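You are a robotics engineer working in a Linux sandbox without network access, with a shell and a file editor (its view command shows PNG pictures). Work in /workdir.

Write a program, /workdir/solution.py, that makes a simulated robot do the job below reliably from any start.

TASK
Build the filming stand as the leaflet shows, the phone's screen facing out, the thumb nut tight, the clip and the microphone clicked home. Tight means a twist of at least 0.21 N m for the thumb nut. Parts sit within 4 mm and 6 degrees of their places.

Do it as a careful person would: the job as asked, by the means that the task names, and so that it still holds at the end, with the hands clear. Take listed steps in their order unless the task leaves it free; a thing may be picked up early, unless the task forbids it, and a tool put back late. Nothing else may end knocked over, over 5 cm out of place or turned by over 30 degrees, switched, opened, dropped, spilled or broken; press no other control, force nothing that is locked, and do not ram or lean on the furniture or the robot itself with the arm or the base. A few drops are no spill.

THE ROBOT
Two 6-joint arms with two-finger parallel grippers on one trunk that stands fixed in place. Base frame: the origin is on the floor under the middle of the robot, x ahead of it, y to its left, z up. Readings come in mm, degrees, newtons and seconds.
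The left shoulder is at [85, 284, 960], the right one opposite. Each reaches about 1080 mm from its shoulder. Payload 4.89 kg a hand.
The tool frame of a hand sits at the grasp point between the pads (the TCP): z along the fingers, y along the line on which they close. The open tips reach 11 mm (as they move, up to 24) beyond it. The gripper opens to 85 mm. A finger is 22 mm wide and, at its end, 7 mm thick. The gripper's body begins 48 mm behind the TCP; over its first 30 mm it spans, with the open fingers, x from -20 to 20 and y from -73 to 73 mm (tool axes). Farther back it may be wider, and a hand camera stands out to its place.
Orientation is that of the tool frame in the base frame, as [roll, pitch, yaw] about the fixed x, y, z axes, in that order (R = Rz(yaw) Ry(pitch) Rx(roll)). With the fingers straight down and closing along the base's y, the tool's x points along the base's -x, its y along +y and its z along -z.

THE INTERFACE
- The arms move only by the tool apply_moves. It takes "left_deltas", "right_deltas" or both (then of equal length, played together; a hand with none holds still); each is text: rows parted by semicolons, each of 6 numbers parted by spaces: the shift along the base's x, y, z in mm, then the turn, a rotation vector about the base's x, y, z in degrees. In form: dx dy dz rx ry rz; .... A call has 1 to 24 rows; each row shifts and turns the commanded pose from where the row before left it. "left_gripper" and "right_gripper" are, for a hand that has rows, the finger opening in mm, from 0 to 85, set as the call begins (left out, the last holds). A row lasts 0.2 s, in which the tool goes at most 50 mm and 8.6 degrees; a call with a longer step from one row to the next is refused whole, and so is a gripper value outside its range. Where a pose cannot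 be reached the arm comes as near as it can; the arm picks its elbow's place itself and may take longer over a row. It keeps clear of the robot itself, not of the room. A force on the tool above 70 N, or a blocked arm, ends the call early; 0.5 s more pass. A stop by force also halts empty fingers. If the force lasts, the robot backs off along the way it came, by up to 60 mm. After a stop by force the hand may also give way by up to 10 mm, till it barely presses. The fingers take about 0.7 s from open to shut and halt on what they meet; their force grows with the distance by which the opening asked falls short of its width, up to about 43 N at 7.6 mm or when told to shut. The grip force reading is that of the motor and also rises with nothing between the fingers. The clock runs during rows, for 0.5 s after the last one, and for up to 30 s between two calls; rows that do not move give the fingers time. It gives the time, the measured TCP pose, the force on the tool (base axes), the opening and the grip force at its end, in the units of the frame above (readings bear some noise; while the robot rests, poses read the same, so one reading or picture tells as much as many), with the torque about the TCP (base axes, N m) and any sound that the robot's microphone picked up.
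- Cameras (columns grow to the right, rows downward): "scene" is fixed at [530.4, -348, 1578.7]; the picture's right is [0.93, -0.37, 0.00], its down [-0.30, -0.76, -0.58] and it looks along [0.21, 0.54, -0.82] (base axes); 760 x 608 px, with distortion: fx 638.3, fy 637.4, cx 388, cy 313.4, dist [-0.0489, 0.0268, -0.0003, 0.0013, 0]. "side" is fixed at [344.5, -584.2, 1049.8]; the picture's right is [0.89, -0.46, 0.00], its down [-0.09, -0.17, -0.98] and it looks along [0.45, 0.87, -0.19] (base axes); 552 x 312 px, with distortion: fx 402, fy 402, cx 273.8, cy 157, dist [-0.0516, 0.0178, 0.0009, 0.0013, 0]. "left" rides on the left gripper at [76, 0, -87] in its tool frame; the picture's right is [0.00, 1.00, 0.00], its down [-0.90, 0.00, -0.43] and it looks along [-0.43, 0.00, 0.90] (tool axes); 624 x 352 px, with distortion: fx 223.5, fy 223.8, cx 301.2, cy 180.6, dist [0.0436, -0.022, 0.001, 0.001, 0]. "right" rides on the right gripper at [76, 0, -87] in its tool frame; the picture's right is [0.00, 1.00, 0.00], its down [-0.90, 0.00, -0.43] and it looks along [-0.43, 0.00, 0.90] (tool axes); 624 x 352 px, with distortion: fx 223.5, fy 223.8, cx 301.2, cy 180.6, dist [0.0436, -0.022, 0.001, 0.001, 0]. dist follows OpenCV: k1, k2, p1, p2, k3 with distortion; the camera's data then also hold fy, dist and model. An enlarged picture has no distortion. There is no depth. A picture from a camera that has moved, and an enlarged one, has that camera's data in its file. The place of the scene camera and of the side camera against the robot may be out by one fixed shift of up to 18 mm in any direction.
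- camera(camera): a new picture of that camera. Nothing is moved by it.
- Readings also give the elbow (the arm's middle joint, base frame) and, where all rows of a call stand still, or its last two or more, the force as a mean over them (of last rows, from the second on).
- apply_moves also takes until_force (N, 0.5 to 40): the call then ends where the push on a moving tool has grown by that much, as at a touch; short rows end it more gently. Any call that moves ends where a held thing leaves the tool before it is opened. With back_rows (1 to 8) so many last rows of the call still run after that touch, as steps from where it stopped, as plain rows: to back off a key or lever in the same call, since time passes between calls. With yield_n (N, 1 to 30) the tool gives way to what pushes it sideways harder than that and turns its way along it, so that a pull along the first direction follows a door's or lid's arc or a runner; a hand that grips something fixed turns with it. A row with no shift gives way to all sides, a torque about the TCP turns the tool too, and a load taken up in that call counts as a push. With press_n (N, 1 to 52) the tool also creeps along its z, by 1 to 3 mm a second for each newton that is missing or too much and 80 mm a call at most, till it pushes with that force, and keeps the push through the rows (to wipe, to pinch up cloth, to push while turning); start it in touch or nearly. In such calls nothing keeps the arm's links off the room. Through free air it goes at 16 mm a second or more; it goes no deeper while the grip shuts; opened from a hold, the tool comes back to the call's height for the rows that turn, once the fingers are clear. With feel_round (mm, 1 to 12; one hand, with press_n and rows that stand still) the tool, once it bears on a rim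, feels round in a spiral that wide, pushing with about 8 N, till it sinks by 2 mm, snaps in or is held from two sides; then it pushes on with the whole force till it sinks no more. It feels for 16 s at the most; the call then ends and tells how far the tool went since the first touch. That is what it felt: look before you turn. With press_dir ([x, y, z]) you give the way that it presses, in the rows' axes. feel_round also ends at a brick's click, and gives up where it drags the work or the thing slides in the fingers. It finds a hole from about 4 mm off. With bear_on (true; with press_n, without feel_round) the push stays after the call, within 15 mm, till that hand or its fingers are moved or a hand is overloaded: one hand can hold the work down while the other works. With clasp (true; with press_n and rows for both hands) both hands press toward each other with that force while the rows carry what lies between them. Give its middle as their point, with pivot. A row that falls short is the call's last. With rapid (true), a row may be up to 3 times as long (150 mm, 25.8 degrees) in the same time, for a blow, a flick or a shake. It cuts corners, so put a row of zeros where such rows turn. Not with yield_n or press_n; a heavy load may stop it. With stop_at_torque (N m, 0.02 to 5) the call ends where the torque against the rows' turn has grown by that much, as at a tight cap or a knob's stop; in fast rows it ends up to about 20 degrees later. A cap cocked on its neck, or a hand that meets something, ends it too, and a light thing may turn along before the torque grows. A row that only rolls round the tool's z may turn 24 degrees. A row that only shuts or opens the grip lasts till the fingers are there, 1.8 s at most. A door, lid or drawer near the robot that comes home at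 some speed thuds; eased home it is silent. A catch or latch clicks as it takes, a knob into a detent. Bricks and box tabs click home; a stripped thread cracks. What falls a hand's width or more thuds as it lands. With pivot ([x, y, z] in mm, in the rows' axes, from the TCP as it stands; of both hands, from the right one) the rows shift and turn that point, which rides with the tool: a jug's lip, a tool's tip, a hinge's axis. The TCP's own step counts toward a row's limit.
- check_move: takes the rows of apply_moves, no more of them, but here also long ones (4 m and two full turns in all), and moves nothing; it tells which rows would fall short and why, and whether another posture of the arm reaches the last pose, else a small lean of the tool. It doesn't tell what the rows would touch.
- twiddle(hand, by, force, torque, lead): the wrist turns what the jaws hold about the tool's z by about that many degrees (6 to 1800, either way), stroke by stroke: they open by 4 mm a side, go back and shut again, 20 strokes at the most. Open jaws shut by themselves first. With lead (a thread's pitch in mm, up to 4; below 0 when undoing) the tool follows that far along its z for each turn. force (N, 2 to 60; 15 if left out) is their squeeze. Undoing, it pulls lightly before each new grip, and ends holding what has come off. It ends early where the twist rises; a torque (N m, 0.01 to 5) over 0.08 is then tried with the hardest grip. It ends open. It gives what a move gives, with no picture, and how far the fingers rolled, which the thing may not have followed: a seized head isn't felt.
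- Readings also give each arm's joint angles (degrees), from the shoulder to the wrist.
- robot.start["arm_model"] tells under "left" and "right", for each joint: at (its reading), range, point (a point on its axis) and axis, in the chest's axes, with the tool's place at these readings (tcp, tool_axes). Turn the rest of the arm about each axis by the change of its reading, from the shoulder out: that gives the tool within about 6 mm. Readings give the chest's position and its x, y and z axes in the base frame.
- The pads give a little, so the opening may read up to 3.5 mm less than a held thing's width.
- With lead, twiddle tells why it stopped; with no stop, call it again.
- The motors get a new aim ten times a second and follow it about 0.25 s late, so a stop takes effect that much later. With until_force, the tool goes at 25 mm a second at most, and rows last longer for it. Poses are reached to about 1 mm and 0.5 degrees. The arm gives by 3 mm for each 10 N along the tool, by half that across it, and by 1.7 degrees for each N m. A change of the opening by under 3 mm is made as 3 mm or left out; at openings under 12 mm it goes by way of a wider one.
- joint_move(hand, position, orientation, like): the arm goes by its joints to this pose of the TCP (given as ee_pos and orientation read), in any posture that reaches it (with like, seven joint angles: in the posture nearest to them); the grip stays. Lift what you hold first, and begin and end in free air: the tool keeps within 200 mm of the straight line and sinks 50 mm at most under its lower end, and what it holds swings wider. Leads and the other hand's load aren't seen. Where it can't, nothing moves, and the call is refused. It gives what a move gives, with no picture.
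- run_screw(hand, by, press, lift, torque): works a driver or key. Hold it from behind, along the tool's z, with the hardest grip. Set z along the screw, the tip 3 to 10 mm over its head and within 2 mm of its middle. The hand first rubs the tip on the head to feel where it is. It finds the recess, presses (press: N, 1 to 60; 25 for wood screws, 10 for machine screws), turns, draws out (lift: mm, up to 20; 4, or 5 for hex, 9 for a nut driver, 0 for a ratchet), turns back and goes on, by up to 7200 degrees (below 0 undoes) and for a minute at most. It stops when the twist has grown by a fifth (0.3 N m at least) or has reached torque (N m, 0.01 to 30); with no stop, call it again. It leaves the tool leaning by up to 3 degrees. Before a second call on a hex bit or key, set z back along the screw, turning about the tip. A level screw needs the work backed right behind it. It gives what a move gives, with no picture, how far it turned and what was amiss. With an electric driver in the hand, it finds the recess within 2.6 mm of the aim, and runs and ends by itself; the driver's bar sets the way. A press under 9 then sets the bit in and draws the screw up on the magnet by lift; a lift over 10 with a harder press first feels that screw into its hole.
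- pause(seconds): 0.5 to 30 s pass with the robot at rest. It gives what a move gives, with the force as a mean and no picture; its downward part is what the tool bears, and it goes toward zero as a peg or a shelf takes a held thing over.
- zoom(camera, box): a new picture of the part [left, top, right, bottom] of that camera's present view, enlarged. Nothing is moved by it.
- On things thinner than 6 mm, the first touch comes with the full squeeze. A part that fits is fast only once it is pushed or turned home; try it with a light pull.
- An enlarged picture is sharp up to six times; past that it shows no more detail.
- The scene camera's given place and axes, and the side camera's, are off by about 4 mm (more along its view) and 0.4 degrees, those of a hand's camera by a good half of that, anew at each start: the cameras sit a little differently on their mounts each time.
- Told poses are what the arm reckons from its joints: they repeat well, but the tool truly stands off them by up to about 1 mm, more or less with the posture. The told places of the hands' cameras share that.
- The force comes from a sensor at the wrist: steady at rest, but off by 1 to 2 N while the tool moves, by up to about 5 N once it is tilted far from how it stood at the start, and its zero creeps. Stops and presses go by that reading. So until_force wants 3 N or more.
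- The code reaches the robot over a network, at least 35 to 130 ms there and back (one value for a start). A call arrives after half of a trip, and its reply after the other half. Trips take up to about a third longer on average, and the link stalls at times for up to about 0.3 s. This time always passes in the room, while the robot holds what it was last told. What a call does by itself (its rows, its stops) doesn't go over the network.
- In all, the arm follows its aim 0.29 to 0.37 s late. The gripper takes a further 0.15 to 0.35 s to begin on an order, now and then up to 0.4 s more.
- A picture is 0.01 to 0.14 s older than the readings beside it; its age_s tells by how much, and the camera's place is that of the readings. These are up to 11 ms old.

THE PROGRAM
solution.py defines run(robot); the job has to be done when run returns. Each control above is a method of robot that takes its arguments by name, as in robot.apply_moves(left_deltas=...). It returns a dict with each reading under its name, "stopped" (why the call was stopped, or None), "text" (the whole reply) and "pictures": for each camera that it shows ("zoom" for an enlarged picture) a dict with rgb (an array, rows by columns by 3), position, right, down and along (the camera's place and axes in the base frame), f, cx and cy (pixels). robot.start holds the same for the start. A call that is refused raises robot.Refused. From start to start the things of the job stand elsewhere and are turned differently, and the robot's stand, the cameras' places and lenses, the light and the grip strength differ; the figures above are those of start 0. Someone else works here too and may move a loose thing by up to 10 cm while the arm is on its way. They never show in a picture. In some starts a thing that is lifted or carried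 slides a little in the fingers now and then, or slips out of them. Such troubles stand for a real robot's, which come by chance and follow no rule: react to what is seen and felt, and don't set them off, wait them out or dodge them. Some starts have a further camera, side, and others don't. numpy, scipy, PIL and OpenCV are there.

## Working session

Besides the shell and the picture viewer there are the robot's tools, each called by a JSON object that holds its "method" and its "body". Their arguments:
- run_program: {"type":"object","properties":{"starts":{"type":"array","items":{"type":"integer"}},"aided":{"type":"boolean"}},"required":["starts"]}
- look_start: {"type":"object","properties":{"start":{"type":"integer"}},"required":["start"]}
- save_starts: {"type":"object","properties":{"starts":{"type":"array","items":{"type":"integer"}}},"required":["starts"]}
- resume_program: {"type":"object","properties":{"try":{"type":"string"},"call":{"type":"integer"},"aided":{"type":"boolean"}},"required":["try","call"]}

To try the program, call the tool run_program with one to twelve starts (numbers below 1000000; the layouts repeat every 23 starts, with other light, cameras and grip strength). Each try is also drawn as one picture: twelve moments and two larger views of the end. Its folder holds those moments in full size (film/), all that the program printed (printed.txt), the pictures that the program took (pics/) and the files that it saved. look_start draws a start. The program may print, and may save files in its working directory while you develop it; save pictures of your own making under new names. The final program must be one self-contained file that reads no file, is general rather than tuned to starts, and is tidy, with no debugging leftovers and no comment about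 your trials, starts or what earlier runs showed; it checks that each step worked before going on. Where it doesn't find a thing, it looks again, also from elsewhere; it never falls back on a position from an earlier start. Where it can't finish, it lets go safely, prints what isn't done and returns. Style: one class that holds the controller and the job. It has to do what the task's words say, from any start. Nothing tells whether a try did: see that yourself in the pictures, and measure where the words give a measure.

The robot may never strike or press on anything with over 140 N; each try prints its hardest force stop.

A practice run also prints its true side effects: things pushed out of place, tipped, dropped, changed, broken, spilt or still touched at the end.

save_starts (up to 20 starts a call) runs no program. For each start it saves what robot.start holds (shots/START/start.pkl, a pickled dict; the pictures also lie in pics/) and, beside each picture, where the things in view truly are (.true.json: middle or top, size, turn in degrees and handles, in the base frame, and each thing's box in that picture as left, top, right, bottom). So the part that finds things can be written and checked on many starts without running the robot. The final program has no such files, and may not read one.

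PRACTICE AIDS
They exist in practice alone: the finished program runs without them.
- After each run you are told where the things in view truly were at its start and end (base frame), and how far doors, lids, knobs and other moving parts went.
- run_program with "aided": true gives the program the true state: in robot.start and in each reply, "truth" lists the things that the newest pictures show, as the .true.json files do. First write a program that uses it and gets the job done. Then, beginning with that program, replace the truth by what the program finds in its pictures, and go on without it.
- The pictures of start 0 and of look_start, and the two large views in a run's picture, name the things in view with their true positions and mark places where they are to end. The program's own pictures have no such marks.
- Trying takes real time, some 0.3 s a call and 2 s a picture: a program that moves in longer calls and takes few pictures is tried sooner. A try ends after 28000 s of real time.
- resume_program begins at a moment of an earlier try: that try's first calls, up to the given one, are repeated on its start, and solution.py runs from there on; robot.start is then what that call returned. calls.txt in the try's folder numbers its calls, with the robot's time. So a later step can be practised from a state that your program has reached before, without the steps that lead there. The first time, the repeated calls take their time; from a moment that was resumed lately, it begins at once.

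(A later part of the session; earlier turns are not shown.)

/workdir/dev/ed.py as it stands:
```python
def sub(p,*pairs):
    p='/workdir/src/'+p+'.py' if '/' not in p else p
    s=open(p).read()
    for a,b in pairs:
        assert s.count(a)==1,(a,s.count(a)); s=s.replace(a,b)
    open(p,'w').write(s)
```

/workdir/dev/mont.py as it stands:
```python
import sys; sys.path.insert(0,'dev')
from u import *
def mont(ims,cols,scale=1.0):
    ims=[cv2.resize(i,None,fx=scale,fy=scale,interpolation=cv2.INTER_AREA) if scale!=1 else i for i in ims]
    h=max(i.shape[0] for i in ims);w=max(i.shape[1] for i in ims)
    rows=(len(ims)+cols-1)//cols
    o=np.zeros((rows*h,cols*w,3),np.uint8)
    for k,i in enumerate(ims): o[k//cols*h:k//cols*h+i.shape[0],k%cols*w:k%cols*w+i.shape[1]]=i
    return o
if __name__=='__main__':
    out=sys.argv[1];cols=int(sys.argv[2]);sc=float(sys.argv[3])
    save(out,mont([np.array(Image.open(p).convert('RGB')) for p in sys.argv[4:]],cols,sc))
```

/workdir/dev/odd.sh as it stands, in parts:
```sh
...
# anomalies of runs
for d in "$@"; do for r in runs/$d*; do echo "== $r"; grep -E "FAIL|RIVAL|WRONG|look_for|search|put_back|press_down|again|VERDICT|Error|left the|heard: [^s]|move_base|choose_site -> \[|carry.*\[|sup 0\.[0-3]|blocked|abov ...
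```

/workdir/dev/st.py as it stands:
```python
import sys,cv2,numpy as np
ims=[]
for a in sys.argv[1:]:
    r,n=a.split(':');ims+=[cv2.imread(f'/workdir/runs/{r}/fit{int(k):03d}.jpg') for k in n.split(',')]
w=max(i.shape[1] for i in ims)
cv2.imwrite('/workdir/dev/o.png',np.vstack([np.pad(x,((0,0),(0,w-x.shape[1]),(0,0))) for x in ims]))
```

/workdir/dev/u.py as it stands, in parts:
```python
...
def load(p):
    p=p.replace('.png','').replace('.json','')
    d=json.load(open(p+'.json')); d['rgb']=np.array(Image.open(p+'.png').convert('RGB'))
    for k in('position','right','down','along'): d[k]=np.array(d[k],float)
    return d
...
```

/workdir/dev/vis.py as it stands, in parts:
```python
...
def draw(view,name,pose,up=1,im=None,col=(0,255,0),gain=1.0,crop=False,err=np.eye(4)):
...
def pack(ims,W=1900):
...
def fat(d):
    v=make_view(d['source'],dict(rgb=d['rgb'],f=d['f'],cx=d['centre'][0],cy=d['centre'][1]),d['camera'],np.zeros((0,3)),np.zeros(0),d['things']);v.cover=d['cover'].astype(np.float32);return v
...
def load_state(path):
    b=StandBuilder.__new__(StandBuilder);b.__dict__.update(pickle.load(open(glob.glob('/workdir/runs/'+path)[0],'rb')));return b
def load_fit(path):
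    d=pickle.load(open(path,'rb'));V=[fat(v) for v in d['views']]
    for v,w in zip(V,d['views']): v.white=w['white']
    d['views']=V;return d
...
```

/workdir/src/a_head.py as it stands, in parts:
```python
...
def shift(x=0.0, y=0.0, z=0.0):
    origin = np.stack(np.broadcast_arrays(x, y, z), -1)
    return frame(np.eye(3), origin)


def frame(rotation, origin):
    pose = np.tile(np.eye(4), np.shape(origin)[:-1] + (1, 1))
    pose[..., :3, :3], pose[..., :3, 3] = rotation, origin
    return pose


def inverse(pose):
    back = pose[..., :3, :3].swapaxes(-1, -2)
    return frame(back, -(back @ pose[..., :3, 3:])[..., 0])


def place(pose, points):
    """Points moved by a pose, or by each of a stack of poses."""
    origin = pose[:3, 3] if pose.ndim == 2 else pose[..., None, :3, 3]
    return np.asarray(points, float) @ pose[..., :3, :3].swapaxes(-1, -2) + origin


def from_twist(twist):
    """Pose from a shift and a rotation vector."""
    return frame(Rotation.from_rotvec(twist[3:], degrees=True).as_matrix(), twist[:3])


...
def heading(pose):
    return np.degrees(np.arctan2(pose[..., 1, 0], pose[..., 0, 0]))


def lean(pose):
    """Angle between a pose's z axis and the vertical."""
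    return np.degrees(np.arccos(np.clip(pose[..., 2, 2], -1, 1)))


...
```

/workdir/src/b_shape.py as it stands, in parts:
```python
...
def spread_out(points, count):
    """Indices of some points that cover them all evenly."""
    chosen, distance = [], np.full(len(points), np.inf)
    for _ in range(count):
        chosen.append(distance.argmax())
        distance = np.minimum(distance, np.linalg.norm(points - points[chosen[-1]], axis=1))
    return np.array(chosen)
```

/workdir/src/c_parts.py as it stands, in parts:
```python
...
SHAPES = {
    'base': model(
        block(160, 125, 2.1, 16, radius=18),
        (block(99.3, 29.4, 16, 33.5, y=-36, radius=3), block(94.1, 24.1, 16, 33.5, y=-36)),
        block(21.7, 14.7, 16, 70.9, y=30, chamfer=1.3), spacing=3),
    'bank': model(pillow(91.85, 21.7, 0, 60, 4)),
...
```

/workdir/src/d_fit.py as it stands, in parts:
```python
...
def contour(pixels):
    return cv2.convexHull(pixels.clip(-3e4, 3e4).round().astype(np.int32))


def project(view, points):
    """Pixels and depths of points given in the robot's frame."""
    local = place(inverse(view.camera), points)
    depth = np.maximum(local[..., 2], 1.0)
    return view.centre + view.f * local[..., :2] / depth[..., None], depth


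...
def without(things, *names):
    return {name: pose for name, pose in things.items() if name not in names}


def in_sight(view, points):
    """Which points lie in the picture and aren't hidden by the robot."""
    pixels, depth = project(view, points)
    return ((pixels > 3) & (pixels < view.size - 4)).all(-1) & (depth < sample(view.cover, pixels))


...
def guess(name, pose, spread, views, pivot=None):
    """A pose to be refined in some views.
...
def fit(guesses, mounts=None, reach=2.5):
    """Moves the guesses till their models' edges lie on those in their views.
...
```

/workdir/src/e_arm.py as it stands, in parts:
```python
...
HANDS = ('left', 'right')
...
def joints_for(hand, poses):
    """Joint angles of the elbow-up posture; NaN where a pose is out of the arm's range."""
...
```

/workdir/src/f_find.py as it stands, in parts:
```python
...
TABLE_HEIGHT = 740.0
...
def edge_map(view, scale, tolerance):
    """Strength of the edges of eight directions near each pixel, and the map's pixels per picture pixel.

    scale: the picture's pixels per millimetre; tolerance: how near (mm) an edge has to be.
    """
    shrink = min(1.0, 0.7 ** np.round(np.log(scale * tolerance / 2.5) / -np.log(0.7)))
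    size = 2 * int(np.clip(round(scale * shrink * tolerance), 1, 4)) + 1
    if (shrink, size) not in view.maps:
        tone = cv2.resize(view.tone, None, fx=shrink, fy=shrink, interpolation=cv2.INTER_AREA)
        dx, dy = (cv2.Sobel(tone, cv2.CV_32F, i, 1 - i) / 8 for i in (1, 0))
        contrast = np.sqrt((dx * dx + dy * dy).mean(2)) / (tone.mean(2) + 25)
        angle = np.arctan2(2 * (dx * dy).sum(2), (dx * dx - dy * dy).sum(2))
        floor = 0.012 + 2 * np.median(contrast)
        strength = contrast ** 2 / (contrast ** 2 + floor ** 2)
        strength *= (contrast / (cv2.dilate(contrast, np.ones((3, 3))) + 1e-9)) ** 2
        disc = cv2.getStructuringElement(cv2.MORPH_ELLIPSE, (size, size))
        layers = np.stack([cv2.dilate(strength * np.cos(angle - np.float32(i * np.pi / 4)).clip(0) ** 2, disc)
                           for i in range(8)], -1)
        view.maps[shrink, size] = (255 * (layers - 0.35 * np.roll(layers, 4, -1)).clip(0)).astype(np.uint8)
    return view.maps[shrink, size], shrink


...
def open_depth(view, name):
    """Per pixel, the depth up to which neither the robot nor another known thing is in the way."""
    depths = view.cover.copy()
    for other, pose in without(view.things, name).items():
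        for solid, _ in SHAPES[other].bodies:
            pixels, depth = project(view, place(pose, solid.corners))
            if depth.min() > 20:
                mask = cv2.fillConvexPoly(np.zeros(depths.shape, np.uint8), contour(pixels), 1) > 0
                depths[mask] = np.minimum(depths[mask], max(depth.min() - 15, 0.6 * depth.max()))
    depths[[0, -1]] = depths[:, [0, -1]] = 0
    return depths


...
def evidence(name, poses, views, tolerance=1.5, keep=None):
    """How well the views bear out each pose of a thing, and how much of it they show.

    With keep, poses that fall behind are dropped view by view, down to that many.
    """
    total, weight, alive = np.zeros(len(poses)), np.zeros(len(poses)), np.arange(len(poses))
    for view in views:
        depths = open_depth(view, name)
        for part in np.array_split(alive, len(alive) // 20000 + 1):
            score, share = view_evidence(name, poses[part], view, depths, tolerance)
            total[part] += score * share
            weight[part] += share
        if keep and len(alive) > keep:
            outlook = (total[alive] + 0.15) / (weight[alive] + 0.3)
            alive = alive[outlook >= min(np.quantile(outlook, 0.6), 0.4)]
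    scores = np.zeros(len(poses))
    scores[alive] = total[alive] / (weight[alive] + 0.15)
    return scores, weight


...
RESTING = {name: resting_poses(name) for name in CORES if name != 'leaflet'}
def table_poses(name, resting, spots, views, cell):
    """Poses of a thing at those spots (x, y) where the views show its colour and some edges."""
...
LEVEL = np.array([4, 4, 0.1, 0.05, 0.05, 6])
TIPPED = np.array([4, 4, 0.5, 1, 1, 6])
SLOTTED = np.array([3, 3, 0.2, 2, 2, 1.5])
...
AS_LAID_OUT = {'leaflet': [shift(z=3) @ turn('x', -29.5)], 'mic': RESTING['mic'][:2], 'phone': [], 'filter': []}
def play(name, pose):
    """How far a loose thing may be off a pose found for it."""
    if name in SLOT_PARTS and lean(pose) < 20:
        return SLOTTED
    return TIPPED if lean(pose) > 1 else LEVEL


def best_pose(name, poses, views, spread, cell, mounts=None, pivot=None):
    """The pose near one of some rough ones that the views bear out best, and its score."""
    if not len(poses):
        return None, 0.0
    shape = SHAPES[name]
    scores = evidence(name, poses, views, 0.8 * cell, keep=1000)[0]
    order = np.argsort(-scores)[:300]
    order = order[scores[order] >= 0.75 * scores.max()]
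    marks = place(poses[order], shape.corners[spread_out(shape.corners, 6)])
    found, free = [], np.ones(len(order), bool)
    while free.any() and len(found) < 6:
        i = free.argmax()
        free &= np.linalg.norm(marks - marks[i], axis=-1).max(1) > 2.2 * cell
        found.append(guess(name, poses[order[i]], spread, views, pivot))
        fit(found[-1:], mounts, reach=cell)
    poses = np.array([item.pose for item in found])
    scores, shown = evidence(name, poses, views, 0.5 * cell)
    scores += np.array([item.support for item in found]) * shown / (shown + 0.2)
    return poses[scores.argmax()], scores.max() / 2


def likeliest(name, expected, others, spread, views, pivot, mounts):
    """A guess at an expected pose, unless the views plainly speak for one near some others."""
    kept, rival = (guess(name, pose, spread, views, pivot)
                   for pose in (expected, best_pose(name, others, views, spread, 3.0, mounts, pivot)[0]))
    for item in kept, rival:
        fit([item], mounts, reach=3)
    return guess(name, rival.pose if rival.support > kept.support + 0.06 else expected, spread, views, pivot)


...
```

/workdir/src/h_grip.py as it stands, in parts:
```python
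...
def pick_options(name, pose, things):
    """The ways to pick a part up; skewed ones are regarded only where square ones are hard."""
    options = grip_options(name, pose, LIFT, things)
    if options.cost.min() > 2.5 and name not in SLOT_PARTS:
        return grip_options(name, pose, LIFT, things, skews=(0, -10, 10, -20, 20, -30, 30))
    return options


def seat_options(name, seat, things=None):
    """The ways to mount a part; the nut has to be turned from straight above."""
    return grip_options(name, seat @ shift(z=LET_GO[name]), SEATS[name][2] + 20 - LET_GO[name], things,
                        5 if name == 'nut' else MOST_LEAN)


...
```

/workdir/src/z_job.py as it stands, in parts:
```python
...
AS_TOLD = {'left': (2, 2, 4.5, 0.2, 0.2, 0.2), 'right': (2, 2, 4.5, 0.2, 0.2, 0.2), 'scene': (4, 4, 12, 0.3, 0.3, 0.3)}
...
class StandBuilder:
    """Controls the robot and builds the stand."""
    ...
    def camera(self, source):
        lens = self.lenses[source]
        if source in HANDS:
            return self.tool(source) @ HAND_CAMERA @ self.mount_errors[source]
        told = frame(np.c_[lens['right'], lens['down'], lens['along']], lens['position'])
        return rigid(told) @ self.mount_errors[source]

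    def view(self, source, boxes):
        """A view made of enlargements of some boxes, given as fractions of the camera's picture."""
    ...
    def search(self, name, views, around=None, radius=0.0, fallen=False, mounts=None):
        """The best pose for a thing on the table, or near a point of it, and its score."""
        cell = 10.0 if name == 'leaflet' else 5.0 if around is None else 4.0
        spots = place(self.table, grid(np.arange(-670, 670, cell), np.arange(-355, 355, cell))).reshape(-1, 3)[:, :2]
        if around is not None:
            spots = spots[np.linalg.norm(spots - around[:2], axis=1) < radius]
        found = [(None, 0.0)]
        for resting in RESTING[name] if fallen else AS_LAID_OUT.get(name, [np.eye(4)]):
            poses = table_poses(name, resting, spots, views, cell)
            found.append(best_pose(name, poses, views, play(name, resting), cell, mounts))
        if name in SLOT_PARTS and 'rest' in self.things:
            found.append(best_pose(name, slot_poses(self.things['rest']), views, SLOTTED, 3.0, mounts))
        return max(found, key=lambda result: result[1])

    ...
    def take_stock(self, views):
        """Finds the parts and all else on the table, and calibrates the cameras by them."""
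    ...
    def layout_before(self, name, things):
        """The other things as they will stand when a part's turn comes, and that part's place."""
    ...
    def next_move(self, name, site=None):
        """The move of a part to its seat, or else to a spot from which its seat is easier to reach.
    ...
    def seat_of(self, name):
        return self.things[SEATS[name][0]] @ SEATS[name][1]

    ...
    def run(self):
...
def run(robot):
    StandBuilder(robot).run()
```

View /workdir/runs/020_start4/film.png

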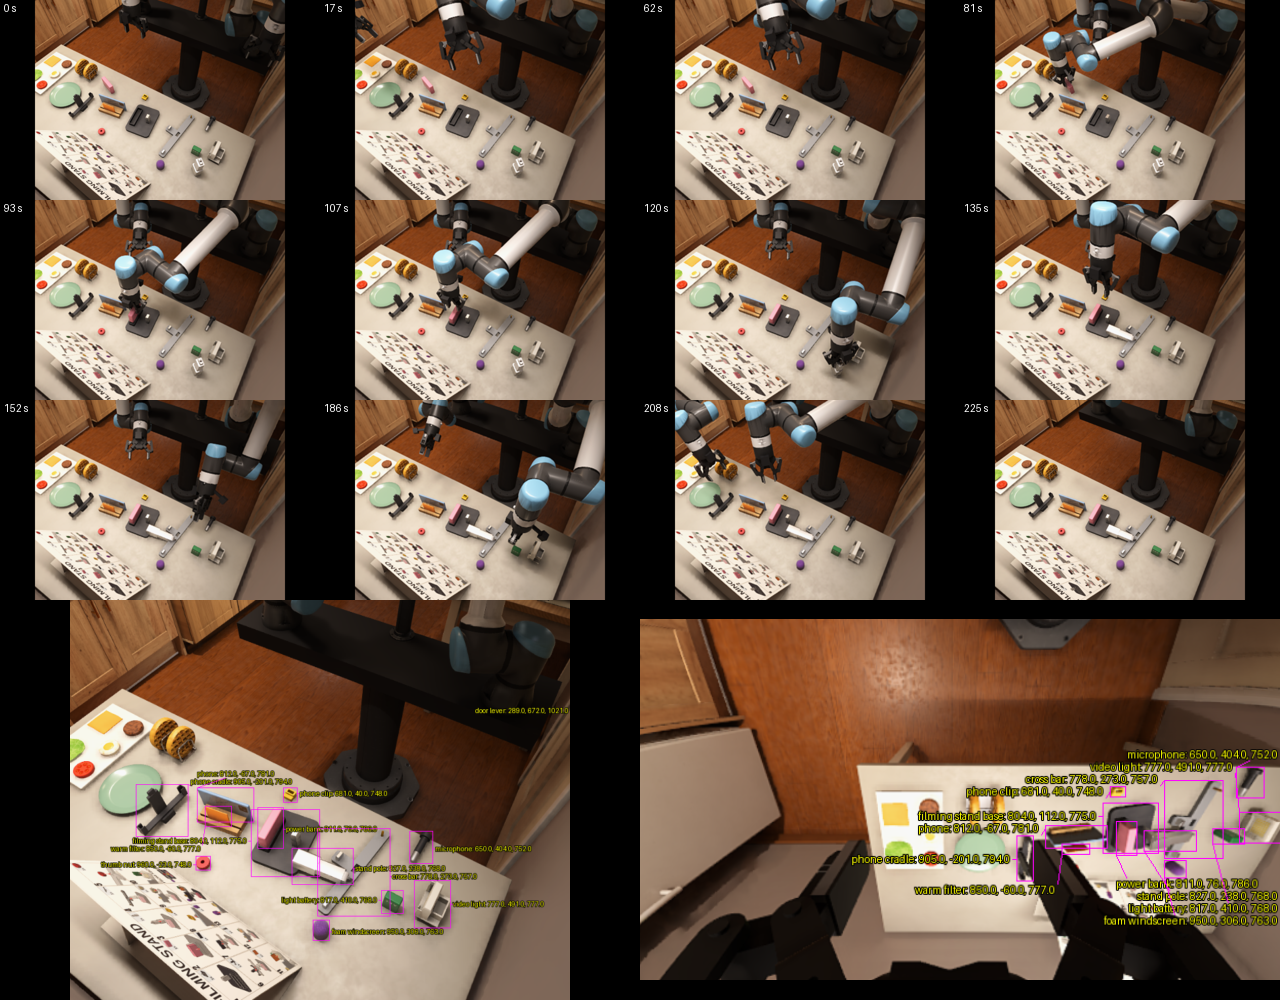

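```bash
cd /workdir; grep -A32 "bring filter" runs/020_start5/log.txt | sed -e 's/; the commanded pose.*//' | cut -c1-150 | tail -n 26; grep -B2 -A8 "fit36 light" runs/020_start5/log.txt | sed -e 's/; the commanded pose.*//' | cut -c1-150; sed -n 84,92p runs/020_start9/calls.txt; ls runs/020_start9/film; python dev/st.py 020_start5:46,47
```

```text
 437  928  770 bring filter
 437  928  770  carry <filter right #29 seat>
 443  936  780   fit43 filter lrs sup 0.80/239 [ 1.   0.6  0.   0.  -0.1 -0.1]  err [ 0.6  0.6 -1.3] yaw 0.1 tilt 2.8/3
 445  937  780   check filter old 0.41 new 0.46 merit 0.43 d 7
 449  943  788    pick_up <filter right #29 seat> -> True F [-0.6  0.3 -1.4] w 2.9/41
 454  956  797   fit44 filter lrs sup 0.87/155 [-2.6  0.2 -3.1  0.1  0.1  0.3] RIVAL err [0.2 0.5 2.5] yaw -0.3 tilt 0.2/0
 454  956  797   fit44 light lrs sup 0.59/1044 [ 0.7 -0.3 -0.1  0.3  0.2  0.3]  err [-0.4 -0.3  2.1] yaw -0.7 tilt 0.6/0
 458  963  801   fit45 filter lr sup 0.77/159 [ 0.3  0.   0.4  0.2  0.3 -0. ]  err [-0.1 -0.1  2.8] yaw -0.8 tilt 1.0/1
 458  963  801   fit45 light lrr sup 0.57/1091 [ 0.2  0.1 -0.1  0.  -0.   0.1]  err [-0.3 -0.4  2.1] yaw -0.6 tilt 0.7/0
 460  972  808    lower -> 8.24 F [ 0.2 -0.5  2.5] w 2.9/41
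 464  980  811   fit46 filter lr sup 0.62/131 [ 2.6  0.9  6.3  1.8 -1.2  0.6] RIVAL err [-1.7 -1.   7.5] yaw -1.0 tilt 2.5/3
 464  980  811   fit46 light lr sup 0.50/761 [-0.2  0.9 -0.2  0.   0.2  1.3]  err [-1.4  0.2  1.9] yaw -0.3 tilt 0.8/0
 464  980  811    offset filter -> [ 2.8 -0.1  6.5  1.8 -1.5 -0.7] 
 464  980  811   press_down <filter right #29 seat>
 475 1003  829    ease [-0.4 -2.2 25.2] 
 481 1013  834   fit47 filter lr sup 0.56/127 [ 1.4  2.2 -3.2  2.3  0.5  0.5]  err [ 1.4 -0.7 -1.9] yaw -0.1 tilt 3.0/4
 481 1013  834   fit47 light lr sup 0.50/865 [-2.1 -0.1  0.4 -0.3  0.1  0.1]  err [-1.4  2.7  2.4] yaw -0.5 tilt 0.5/1
 481 1013  834    offset filter -> [ 3.6  2.3 -3.6  2.6  0.4  0.3] 
 481 1013  834   FAIL secure <filter right #29 seat> -> False 
 481 1013  834  FAIL carry -> False 
 484 1021  843 VERDICT bank 1 pole 0 bar 1 nut 2 cradle 2 phone 2 clip 2 light 1 battery 2 filter 2 mic 261 foam 327
 368  830  678   check light old 0.65 new 0.66 merit 0.54 d 2
 377  839  692    pick_up <light left #58 seat> -> True F [-1.3 -0.4 -1.8] w 72.0/46
 382  852  703   fit36 light lrs sup 0.60/1303 [ 0.8  0.4  5.  -0.1  4.9  0.1] RIVAL err [2.1 1.8 0.5] yaw -0.4 tilt 4.9/5
 382  852  703   fit36 bar lrs sup 0.62/610 [-0.5 -1.6  0.3  0.3  0.1 -1. ]  err [1.2 1.5 1.1] yaw -0.4 tilt 0.6/0
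 387  859  707   fit37 light lrs sup 0.63/1218 [ 0.5  0.  -0.9  0.   0.   0.1]  err [0.9 1.5 1.4] yaw -0.6 tilt 0.7/0
 387  859  707   fit37 bar lrsl sup 0.65/550 [ 0.2 -0.6  1.1  0.  -0.2  0. ]  err [0.6 1.3 1.7] yaw -0.4 tilt 0.5/0
 394  872  715   >> apply_moves follow stopped in row 12 (left hand): touch
 394  872  718    lower -> -0.02 F [1.4 0.2 2.2] w 72.0/46
 399  877  722   fit38 light lrs sup 0.59/1592 [ 0.3  0.9 -0.2 -0.1  0.2 -0.5]  err [0.6 0.6 1.3] yaw 0.1 tilt 0.4/0
 399  877  722   fit38 bar lrs sup 0.67/258 [-2.3 -1.5 -0.4 -0.1  0.1 -1.3]  err [0.5 3.2 1.5] yaw -0.7 tilt 0.4/0
 399  877  722    offset light -> [ 2.6  2.5  0.2 -0.   0.1  0.8] 
84 124.1 s apply_moves
85 125.1 s apply_moves
86 127.6 s apply_moves
87 129.5 s apply_moves
88 130.9 s apply_moves
89 132.9 s apply_moves
90 134.6 s apply_moves
91 137.0 s apply_moves
92 137.1 s zoom
00_0s.png
01_12s.png
02_20s.png
03_60s.png
04_73s.png
05_87s.png
06_94s.png
07_105s.png
08_118s.png
09_131s.png
10_142s.png
11_162s.png
```

View /workdir/dev/o.png

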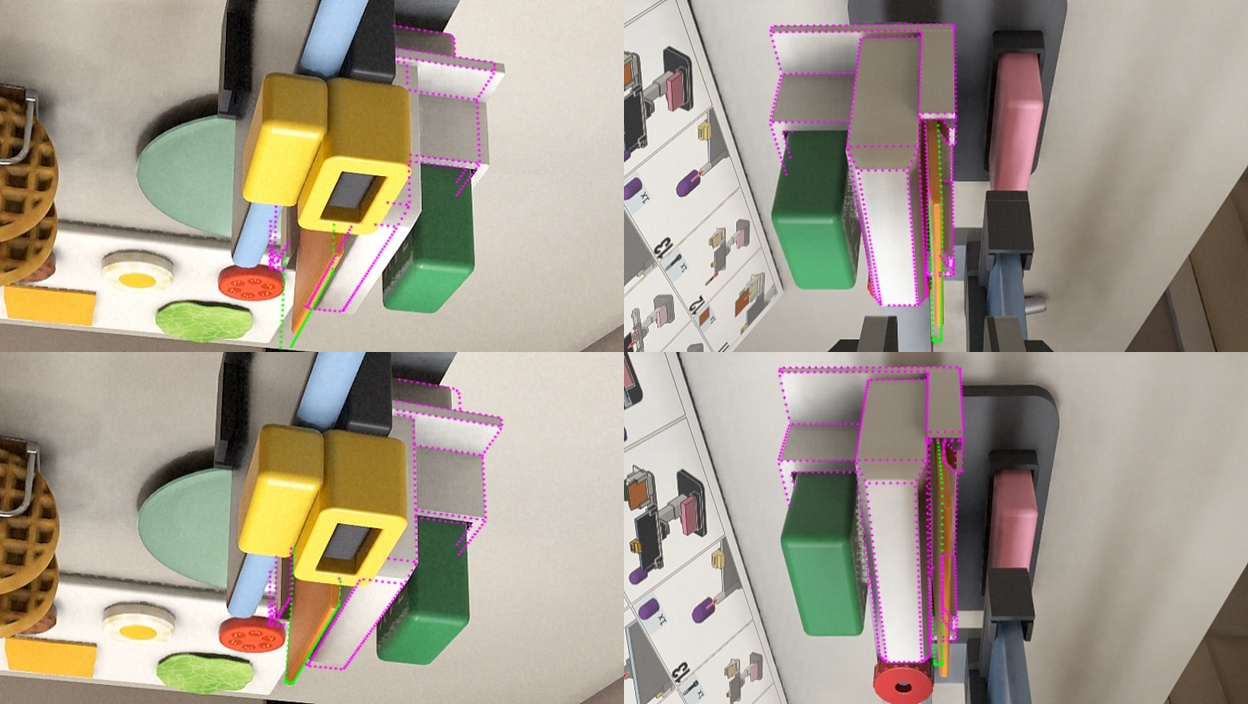

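```bash
cd /workdir; cat >> dev/vis.py <<'EOF'
def survey(run):
    d=pickle.load(open(glob.glob(f'/workdir/runs/{run}/survey.pkl')[0],'rb'));s=int(run.split('start')[1])
    b=StandBuilder.__new__(StandBuilder);b.mount_errors=dict.fromkeys(AS_TOLD,np.eye(4));b.whites=dict.fromkeys(AS_TOLD,np.array([180.0,169,150]));b.things={};b.table=d['table'];b.mounted=[];b.clutter=[]
    return b,[fat(v) for v in d['views']],d['truth']
EOF
cat > dev/t13.py <<'EOF'
from vis import *
import resource
print('import',resource.getrusage(0).ru_maxrss/1e3)
b,V,T=survey('020_start10');print('load',resource.getrusage(0).ru_maxrss/1e3,[v.rgb.shape for v in V])
_s=StandBuilder.search
def s(self,name,*a,**k):
    t=time.time();r=_s(self,name,*a,**k);print(name,'%.2f'%r[1],'%.1fs'%(time.time()-t),resource.getrusage(0).ru_maxrss//1000,end='; ');return r
StandBuilder.search=s
b.take_stock(V);print('end',resource.getrusage(0).ru_maxrss/1e3)
p,sc=b.search('rest',V);print(p[:3,3],heading(p),T['slotted wooden rest'])
ims=[draw(v,'rest',p,up=3 if v.source!='scene' else 2,crop=True) for v in V if in_sight(v,p[None,:3,3]).any()]
cv2.imwrite('o.png',pack(ims,1500)[...,::-1])
EOF
cd dev; OMP_NUM_THREADS=1 python t13.py
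```

```text
import 97.52
load 243.804 [(1164, 1458, 3), (657, 1178, 3), (657, 1178, 3), (657, 1178, 3), (657, 1178, 3), (657, 1178, 3), (657, 1178, 3)]
leaflet 0.62 4.4s 453; base 0.57 5.5s 582; bar 0.55 3.8s 582; rest 0.32 1.7s 582; phone 0.00 0.0s 582; filter 0.00 0.0s 582; bank 0.54 0.6s 582; cradle 0.53 4.4s 582; battery 0.71 0.6s 582; foam 0.70 0.5s 582; nut 0.59 0.5s 582; clip 0.49 0.9s 582; mic 0.62 5.3s 723; light 0.53 2.6s 723; pole 0.52 1.7s 723; end 723.296
rest 0.52 3.1s 723; [ 383.56 -758.54  739.97] -130.75164902076583 {'name': 'slotted wooden rest', 'centre': [383.0, -759.0, 751.0], 'size': [120.0, 70.0, 22.0], 'yaw': -131.0, 'tilt': 0, 'foot_top_z': [740.0, 762.0], 'call': 28}
```

View /workdir/dev/o.png

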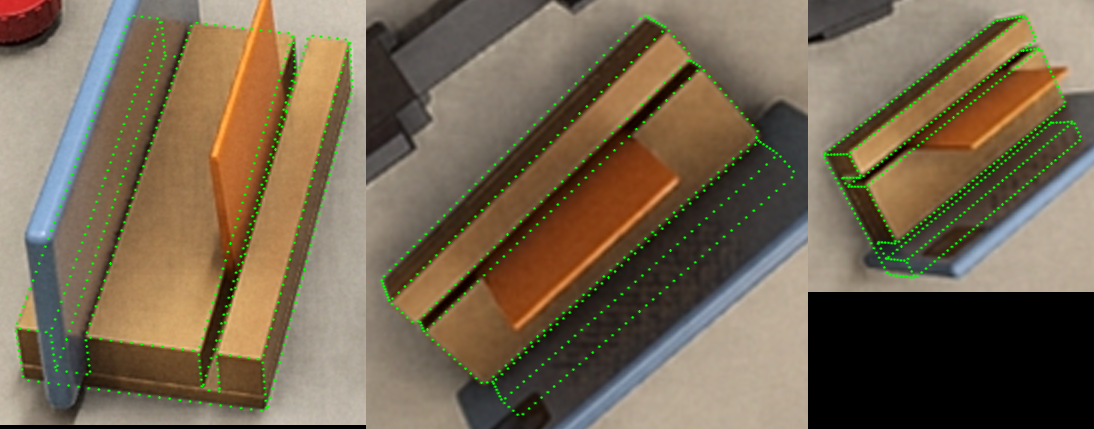

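```bash
cd /workdir; python -c "
import cv2,numpy as np
ims=[cv2.imread('runs/020_start9/film/'+n) for n in ('08_118s.png','09_131s.png','10_142s.png')]
print(ims[0].shape);cv2.imwrite('dev/o.png',np.hstack(ims))"; cat > dev/t14.py <<'EOF'
from vis import *
b=load_state('020_start11/state_battery*')
print(b.things['battery'][:3,3],b.seat_of('battery')[:3,3],heading(b.seat_of('battery')))
m=b.next_move('battery');print(m.hand,m.index)
later,seat=b.layout_before('battery',b.things)
s=seat_options('battery',seat,later);t=pick_options('battery',b.things['battery'],later);h=HANDS.index(m.hand);print(s.cost[h,m.index],t.cost[h,m.index])
for z in (0,23,43,53,63):
  for y in (0,20): print(z,y,joints_for(m.hand,seat@shift(0,y,z)@m.leave).round())
EOF
cd dev; OMP_NUM_THREADS=1 python t14.py
```

```text
(400, 640, 3)
[858.33 433.1  740.18] [863.35 -31.35 910.3 ] -92.70511231978313
left 22
1.5156233305077673 0.19745888519163432
0 0 [ 22.  59.  32. 105.  95.  19.]
0 20 [ 22.  64.  21. 100.  95.  19.]
23 0 [ 22.  59.  28. 102.  95.  19.]
23 20 [22. 65. 16. 96. 95. 19.]
43 0 [22. 59. 25. 99. 95. 19.]
43 20 [nan nan nan nan nan nan]
53 0 [22. 60. 23. 97. 95. 19.]
53 20 [nan nan nan nan nan nan]
63 0 [22. 60. 20. 95. 95. 19.]
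63 20 [nan nan nan nan nan nan]
```

View /workdir/dev/o.png

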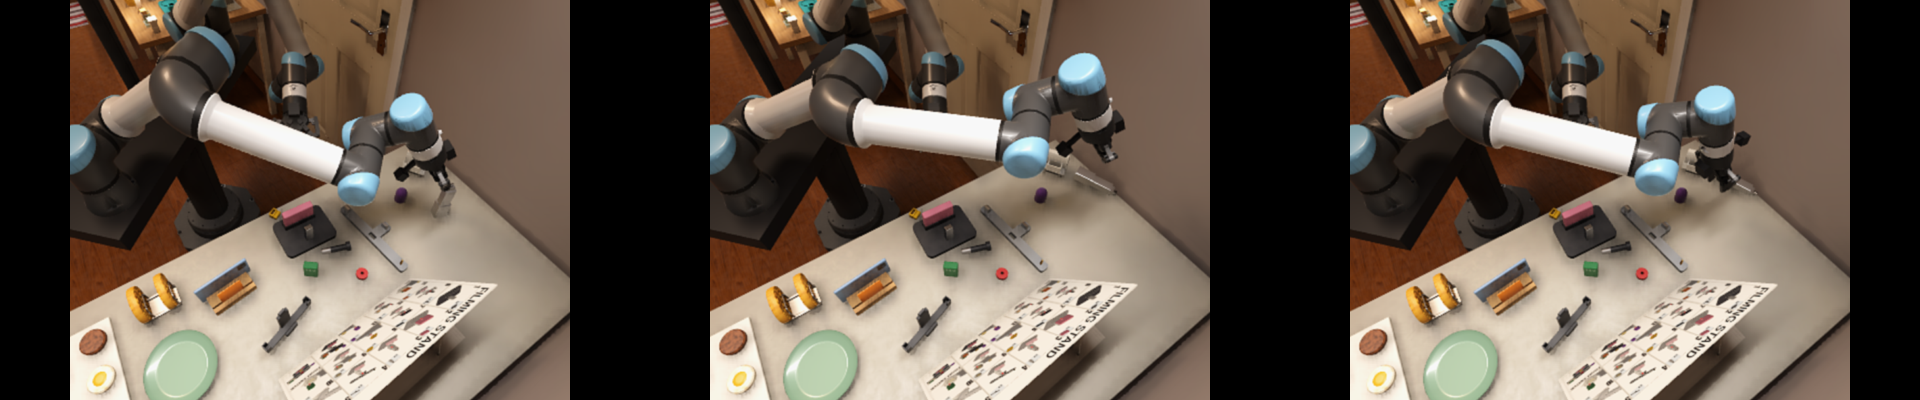

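```bash
cd /workdir/dev; python - <<'EOF'
from ed import sub
sub('a_head',('''    """Pose from a shift and a rotation vector."""
    return frame(Rotation.from_rotvec(twist[3:], degrees=True).as_matrix(), twist[:3])''','''    """Pose (or stack of poses) from a shift and a rotation vector."""
    return frame(Rotation.from_rotvec(twist[..., 3:], degrees=True).as_matrix(), twist[..., :3])'''))
sub('f_find',
('''        layers = np.stack([cv2.dilate(strength * np.cos(angle - np.float32(i * np.pi / 4)).clip(0) ** 2, disc)
                           for i in range(8)], -1)
        view.maps[shrink, size] = (255 * (layers - 0.35 * np.roll(layers, 4, -1)).clip(0)).astype(np.uint8)
''','''        layers = [cv2.dilate((255 * strength * np.cos(angle - np.float32(i * np.pi / 4)).clip(0) ** 2).astype(np.uint8),
                             disc) for i in range(8)]
        view.maps = dict(list(view.maps.items())[-3:])
        view.maps[shrink, size] = cv2.merge([cv2.addWeighted(layers[i], 1, layers[i - 4], -0.35, 0) for i in range(8)])
'''),
('''    depths = view.cover.copy()
    for other, pose in without(view.things, name).items():
        for solid, _ in SHAPES[other].bodies:
            pixels, depth = project(view, place(pose, solid.corners))
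            if depth.min() > 20:
                mask = cv2.fillConvexPoly(np.zeros(depths.shape, np.uint8), contour(pixels), 1) > 0
                depths[mask] = np.minimum(depths[mask], max(depth.min() - 15, 0.6 * depth.max()))
''','''    depths, (right, down, along, height) = view.cover.copy(), view.camera[2]
    for other, pose in without(view.things, name).items():
        for solid, _ in SHAPES[other].bodies:
            corners = place(pose, solid.corners)
            pixels, depth = project(view, corners)
            low, high = (limit.clip(0, view.size).astype(int) for limit in (pixels.min(0), pixels.max(0) + 2))
            if depth.min() > 20 and (high > low).all():
                part = depths[low[1]:high[1], low[0]:high[0]]
                mask = cv2.fillConvexPoly(np.zeros(part.shape, np.uint8), contour(pixels - low), 1) > 0
                x, y = ((np.arange(low[i], high[i]) - view.centre[i]) / view.f for i in (0, 1))
                above = (corners[:, 2].max() + 3 - height) / np.minimum(right * x + down * y[:, None] + along, -0.05)
                before = max(depth.min() - 15, 0.6 * depth.max())
                np.minimum(part, np.clip(above, before, max(before, depth.max())), out=part, where=mask)
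'''),
("len(alive) // 20000 + 1","len(alive) // 4000 + 1"),
("TIPPED = np.array([4, 4, 0.5, 1, 1, 6])","TIPPED = np.array([4, 4, 1, 1.5, 1.5, 6])\nPROPPED = np.array([4, 4, 4, 5, 5, 6])"),
('''def best_pose(name, poses, views, spread, cell, mounts=None, pivot=None):
    """The pose near one of some rough ones that the views bear out best, and its score."""
    if not len(poses):
        return None, 0.0
    shape = SHAPES[name]
    scores = evidence(name, poses, views, 0.8 * cell, keep=1000)[0]
    order = np.argsort(-scores)[:300]
    order = order[scores[order] >= 0.75 * scores.max()]
    marks = place(poses[order], shape.corners[spread_out(shape.corners, 6)])
    found, free = [], np.ones(len(order), bool)
    while free.any() and len(found) < 6:
        i = free.argmax()
        free &= np.linalg.norm(marks - marks[i], axis=-1).max(1) > 2.2 * cell
        found.append(guess(name, poses[order[i]], spread, views, pivot))
        fit(found[-1:], mounts, reach=cell)
''','''def front_runners(name, poses, views, cell, count):
    """Those of some rough poses that the views bear out best, no two of them alike."""
    corners = SHAPES[name].corners
    scores = evidence(name, poses, views, 0.8 * cell, keep=1000)[0]
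    order = np.argsort(-scores)[:50 * count]
    order = order[scores[order] >= 0.75 * scores.max()]
    marks = place(poses[order], corners[spread_out(corners, 6)])
    chosen, free = [], np.ones(len(order), bool)
    while free.any() and len(chosen) < count:
        chosen.append(free.argmax())
        free &= np.linalg.norm(marks - marks[chosen[-1]], axis=-1).max(1) > 2.2 * cell
    return poses[order[chosen]]


def best_pose(name, poses, views, spread, cell, mounts=None, pivot=None):
    """The pose near one of some rough ones that the views bear out best, and its score."""
    if not len(poses):
        return None, 0.0
    found = [guess(name, pose, spread, views, pivot) for pose in front_runners(name, poses, views, cell, 6)]
    for item in found:
        fit([item], mounts, reach=cell)
'''),
('''def likeliest(name''','''def propped_pose(name, poses, views, mounts=None):
    """Like best_pose, for a thing that may lean on others: it is shaken into place in ever smaller steps."""
    shape, chance = SHAPES[name], np.random.default_rng(0)
    middle, corners = shift(*shape.middle), shape.corners[spread_out(shape.corners, 24)]
    angles = np.degrees(1 / np.hypot(np.roll(shape.half, 1), np.roll(shape.half, 2)))
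    for step in (7, 6, 5, 4, 3, 2.5, 2) if len(poses) else ():
        best = front_runners(name, poses, views, step / 2 + 2, 16)
        shakes = from_twist(step * chance.normal(0, 1, (4000 // len(best), 6)) * np.r_[0.6, 0.6, 0.6, angles])
        poses = np.vstack([best, (best[:, None] @ middle @ shakes @ inverse(middle)).reshape(-1, 4, 4)])
        poses = shift(z=(TABLE_HEIGHT - place(poses, corners)[..., 2].min(1)).clip(0)) @ poses
    return best_pose(name, poses, views, PROPPED, 3.0, mounts)


def likeliest(name'''))
sub('z_job',('''        found = [(None, 0.0)]
        for resting in RESTING[name] if fallen else AS_LAID_OUT.get(name, [np.eye(4)]):
            poses = table_poses(name, resting, spots, views, cell)
            found.append(best_pose(name, poses, views, play(name, resting), cell, mounts))
''','''        found, rough = [(None, 0.0)], [np.zeros((0, 4, 4))]
        for resting in RESTING[name] if fallen else AS_LAID_OUT.get(name, [np.eye(4)]):
            for rise in (0, 10, 20) if fallen else (0,):
                poses = table_poses(name, shift(z=rise) @ resting, spots, views, cell)
                rough.append(front_runners(name, poses, views, cell, 6) if len(poses) else poses)
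                if rise == 0:
                    found.append(best_pose(name, rough[-1], views, play(name, resting), cell, mounts))
        if fallen:
            pose, score = propped_pose(name, np.vstack(rough), views, mounts)
            found.append((pose, score - 0.04))
'''))
EOF
cat > t15.py <<'EOF'
from vis import *
import resource
for f in sys.argv[1:]:
    d=load_fit(glob.glob('/workdir/runs/'+f)[0]);b=StandBuilder.__new__(StandBuilder);b.table=d['table'];b.things=d['things'];n=d['name']
    t=time.time();p,s=b.search(n,d['views'],*d['a'],**d['k']);T=d['truth'][n]
    print(f,n,'%.2f'%s,'err',(place(p,SHAPES[n].middle)-T['centre']).round(1),'lean %.0f/%s'%(lean(p),T['tilt']),'%.0fs'%(time.time()-t),resource.getrusage(0).ru_maxrss//1000)
    ims=[draw(v,n,p,up=2,crop=True) for v in d['views']]
cv2.imwrite('o.png',pack(ims,1500)[...,::-1])
EOF
OMP_NUM_THREADS=1 python t15.py 020_start9/search006.pkl 020_start4/search008.pkl 020_start4/search006.pkl
```

```text
020_start9/search006.pkl pole 0.67 err [-0.9 -1.   1.8] lean 94/94 20s 360
020_start4/search008.pkl pole 0.55 err [ 0.8 -0.6  0.4] lean 94/94 26s 432
020_start4/search006.pkl pole 0.60 err [0.9 1.1 0.8] lean 94/94 24s 432
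```

```bash
cd /workdir; ls; wc -l src/*.py dev/*.py; ls runs | tail -30
```

```text
dev
pics
runs
shots
solution.py
src
start0
    83 src/a_head.py
   164 src/b_shape.py
    65 src/c_parts.py
   185 src/d_fit.py
    90 src/e_arm.py
   363 src/f_find.py
   135 src/g_plan.py
   207 src/h_grip.py
   814 src/z_job.py
    15 dev/cal1.py
    12 dev/cal2.py
    24 dev/cal3.py
    61 dev/dims.py
     6 dev/ed.py
    42 dev/ex0.py
    20 dev/fake.py
   124 dev/hooks.py
    25 dev/leaf.py
    90 dev/lib0.py
     5 dev/make.py
    88 dev/mech.py
    12 dev/mont.py
    34 dev/par.py
     8 dev/show.py
     6 dev/st.py
    19 dev/t1.py
     7 dev/t10.py
    11 dev/t11.py
    12 dev/t12.py
    12 dev/t13.py
     8 dev/t14.py
     8 dev/t15.py
     7 dev/t2.py
    14 dev/t3.py
    18 dev/t4.py
    14 dev/t5.py
    15 dev/t6.py
    18 dev/t7.py
    17 dev/t8.py
    23 dev/t9.py
    53 dev/tri1.py
    38 dev/u.py
    54 dev/vis.py
  3026 total
012_start2
013_start2
014_start0
015_start0
015_start1
015_start10
015_start11
015_start2
015_start3
015_start4
015_start5
015_start6
015_start7
015_start8
015_start9
016_start7
017_start7
018_start7
019_start0
019_start1
019_start2
019_start3
020_start10
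020_start11
020_start3
020_start4
020_start5
020_start6
020_start8
020_start9
```

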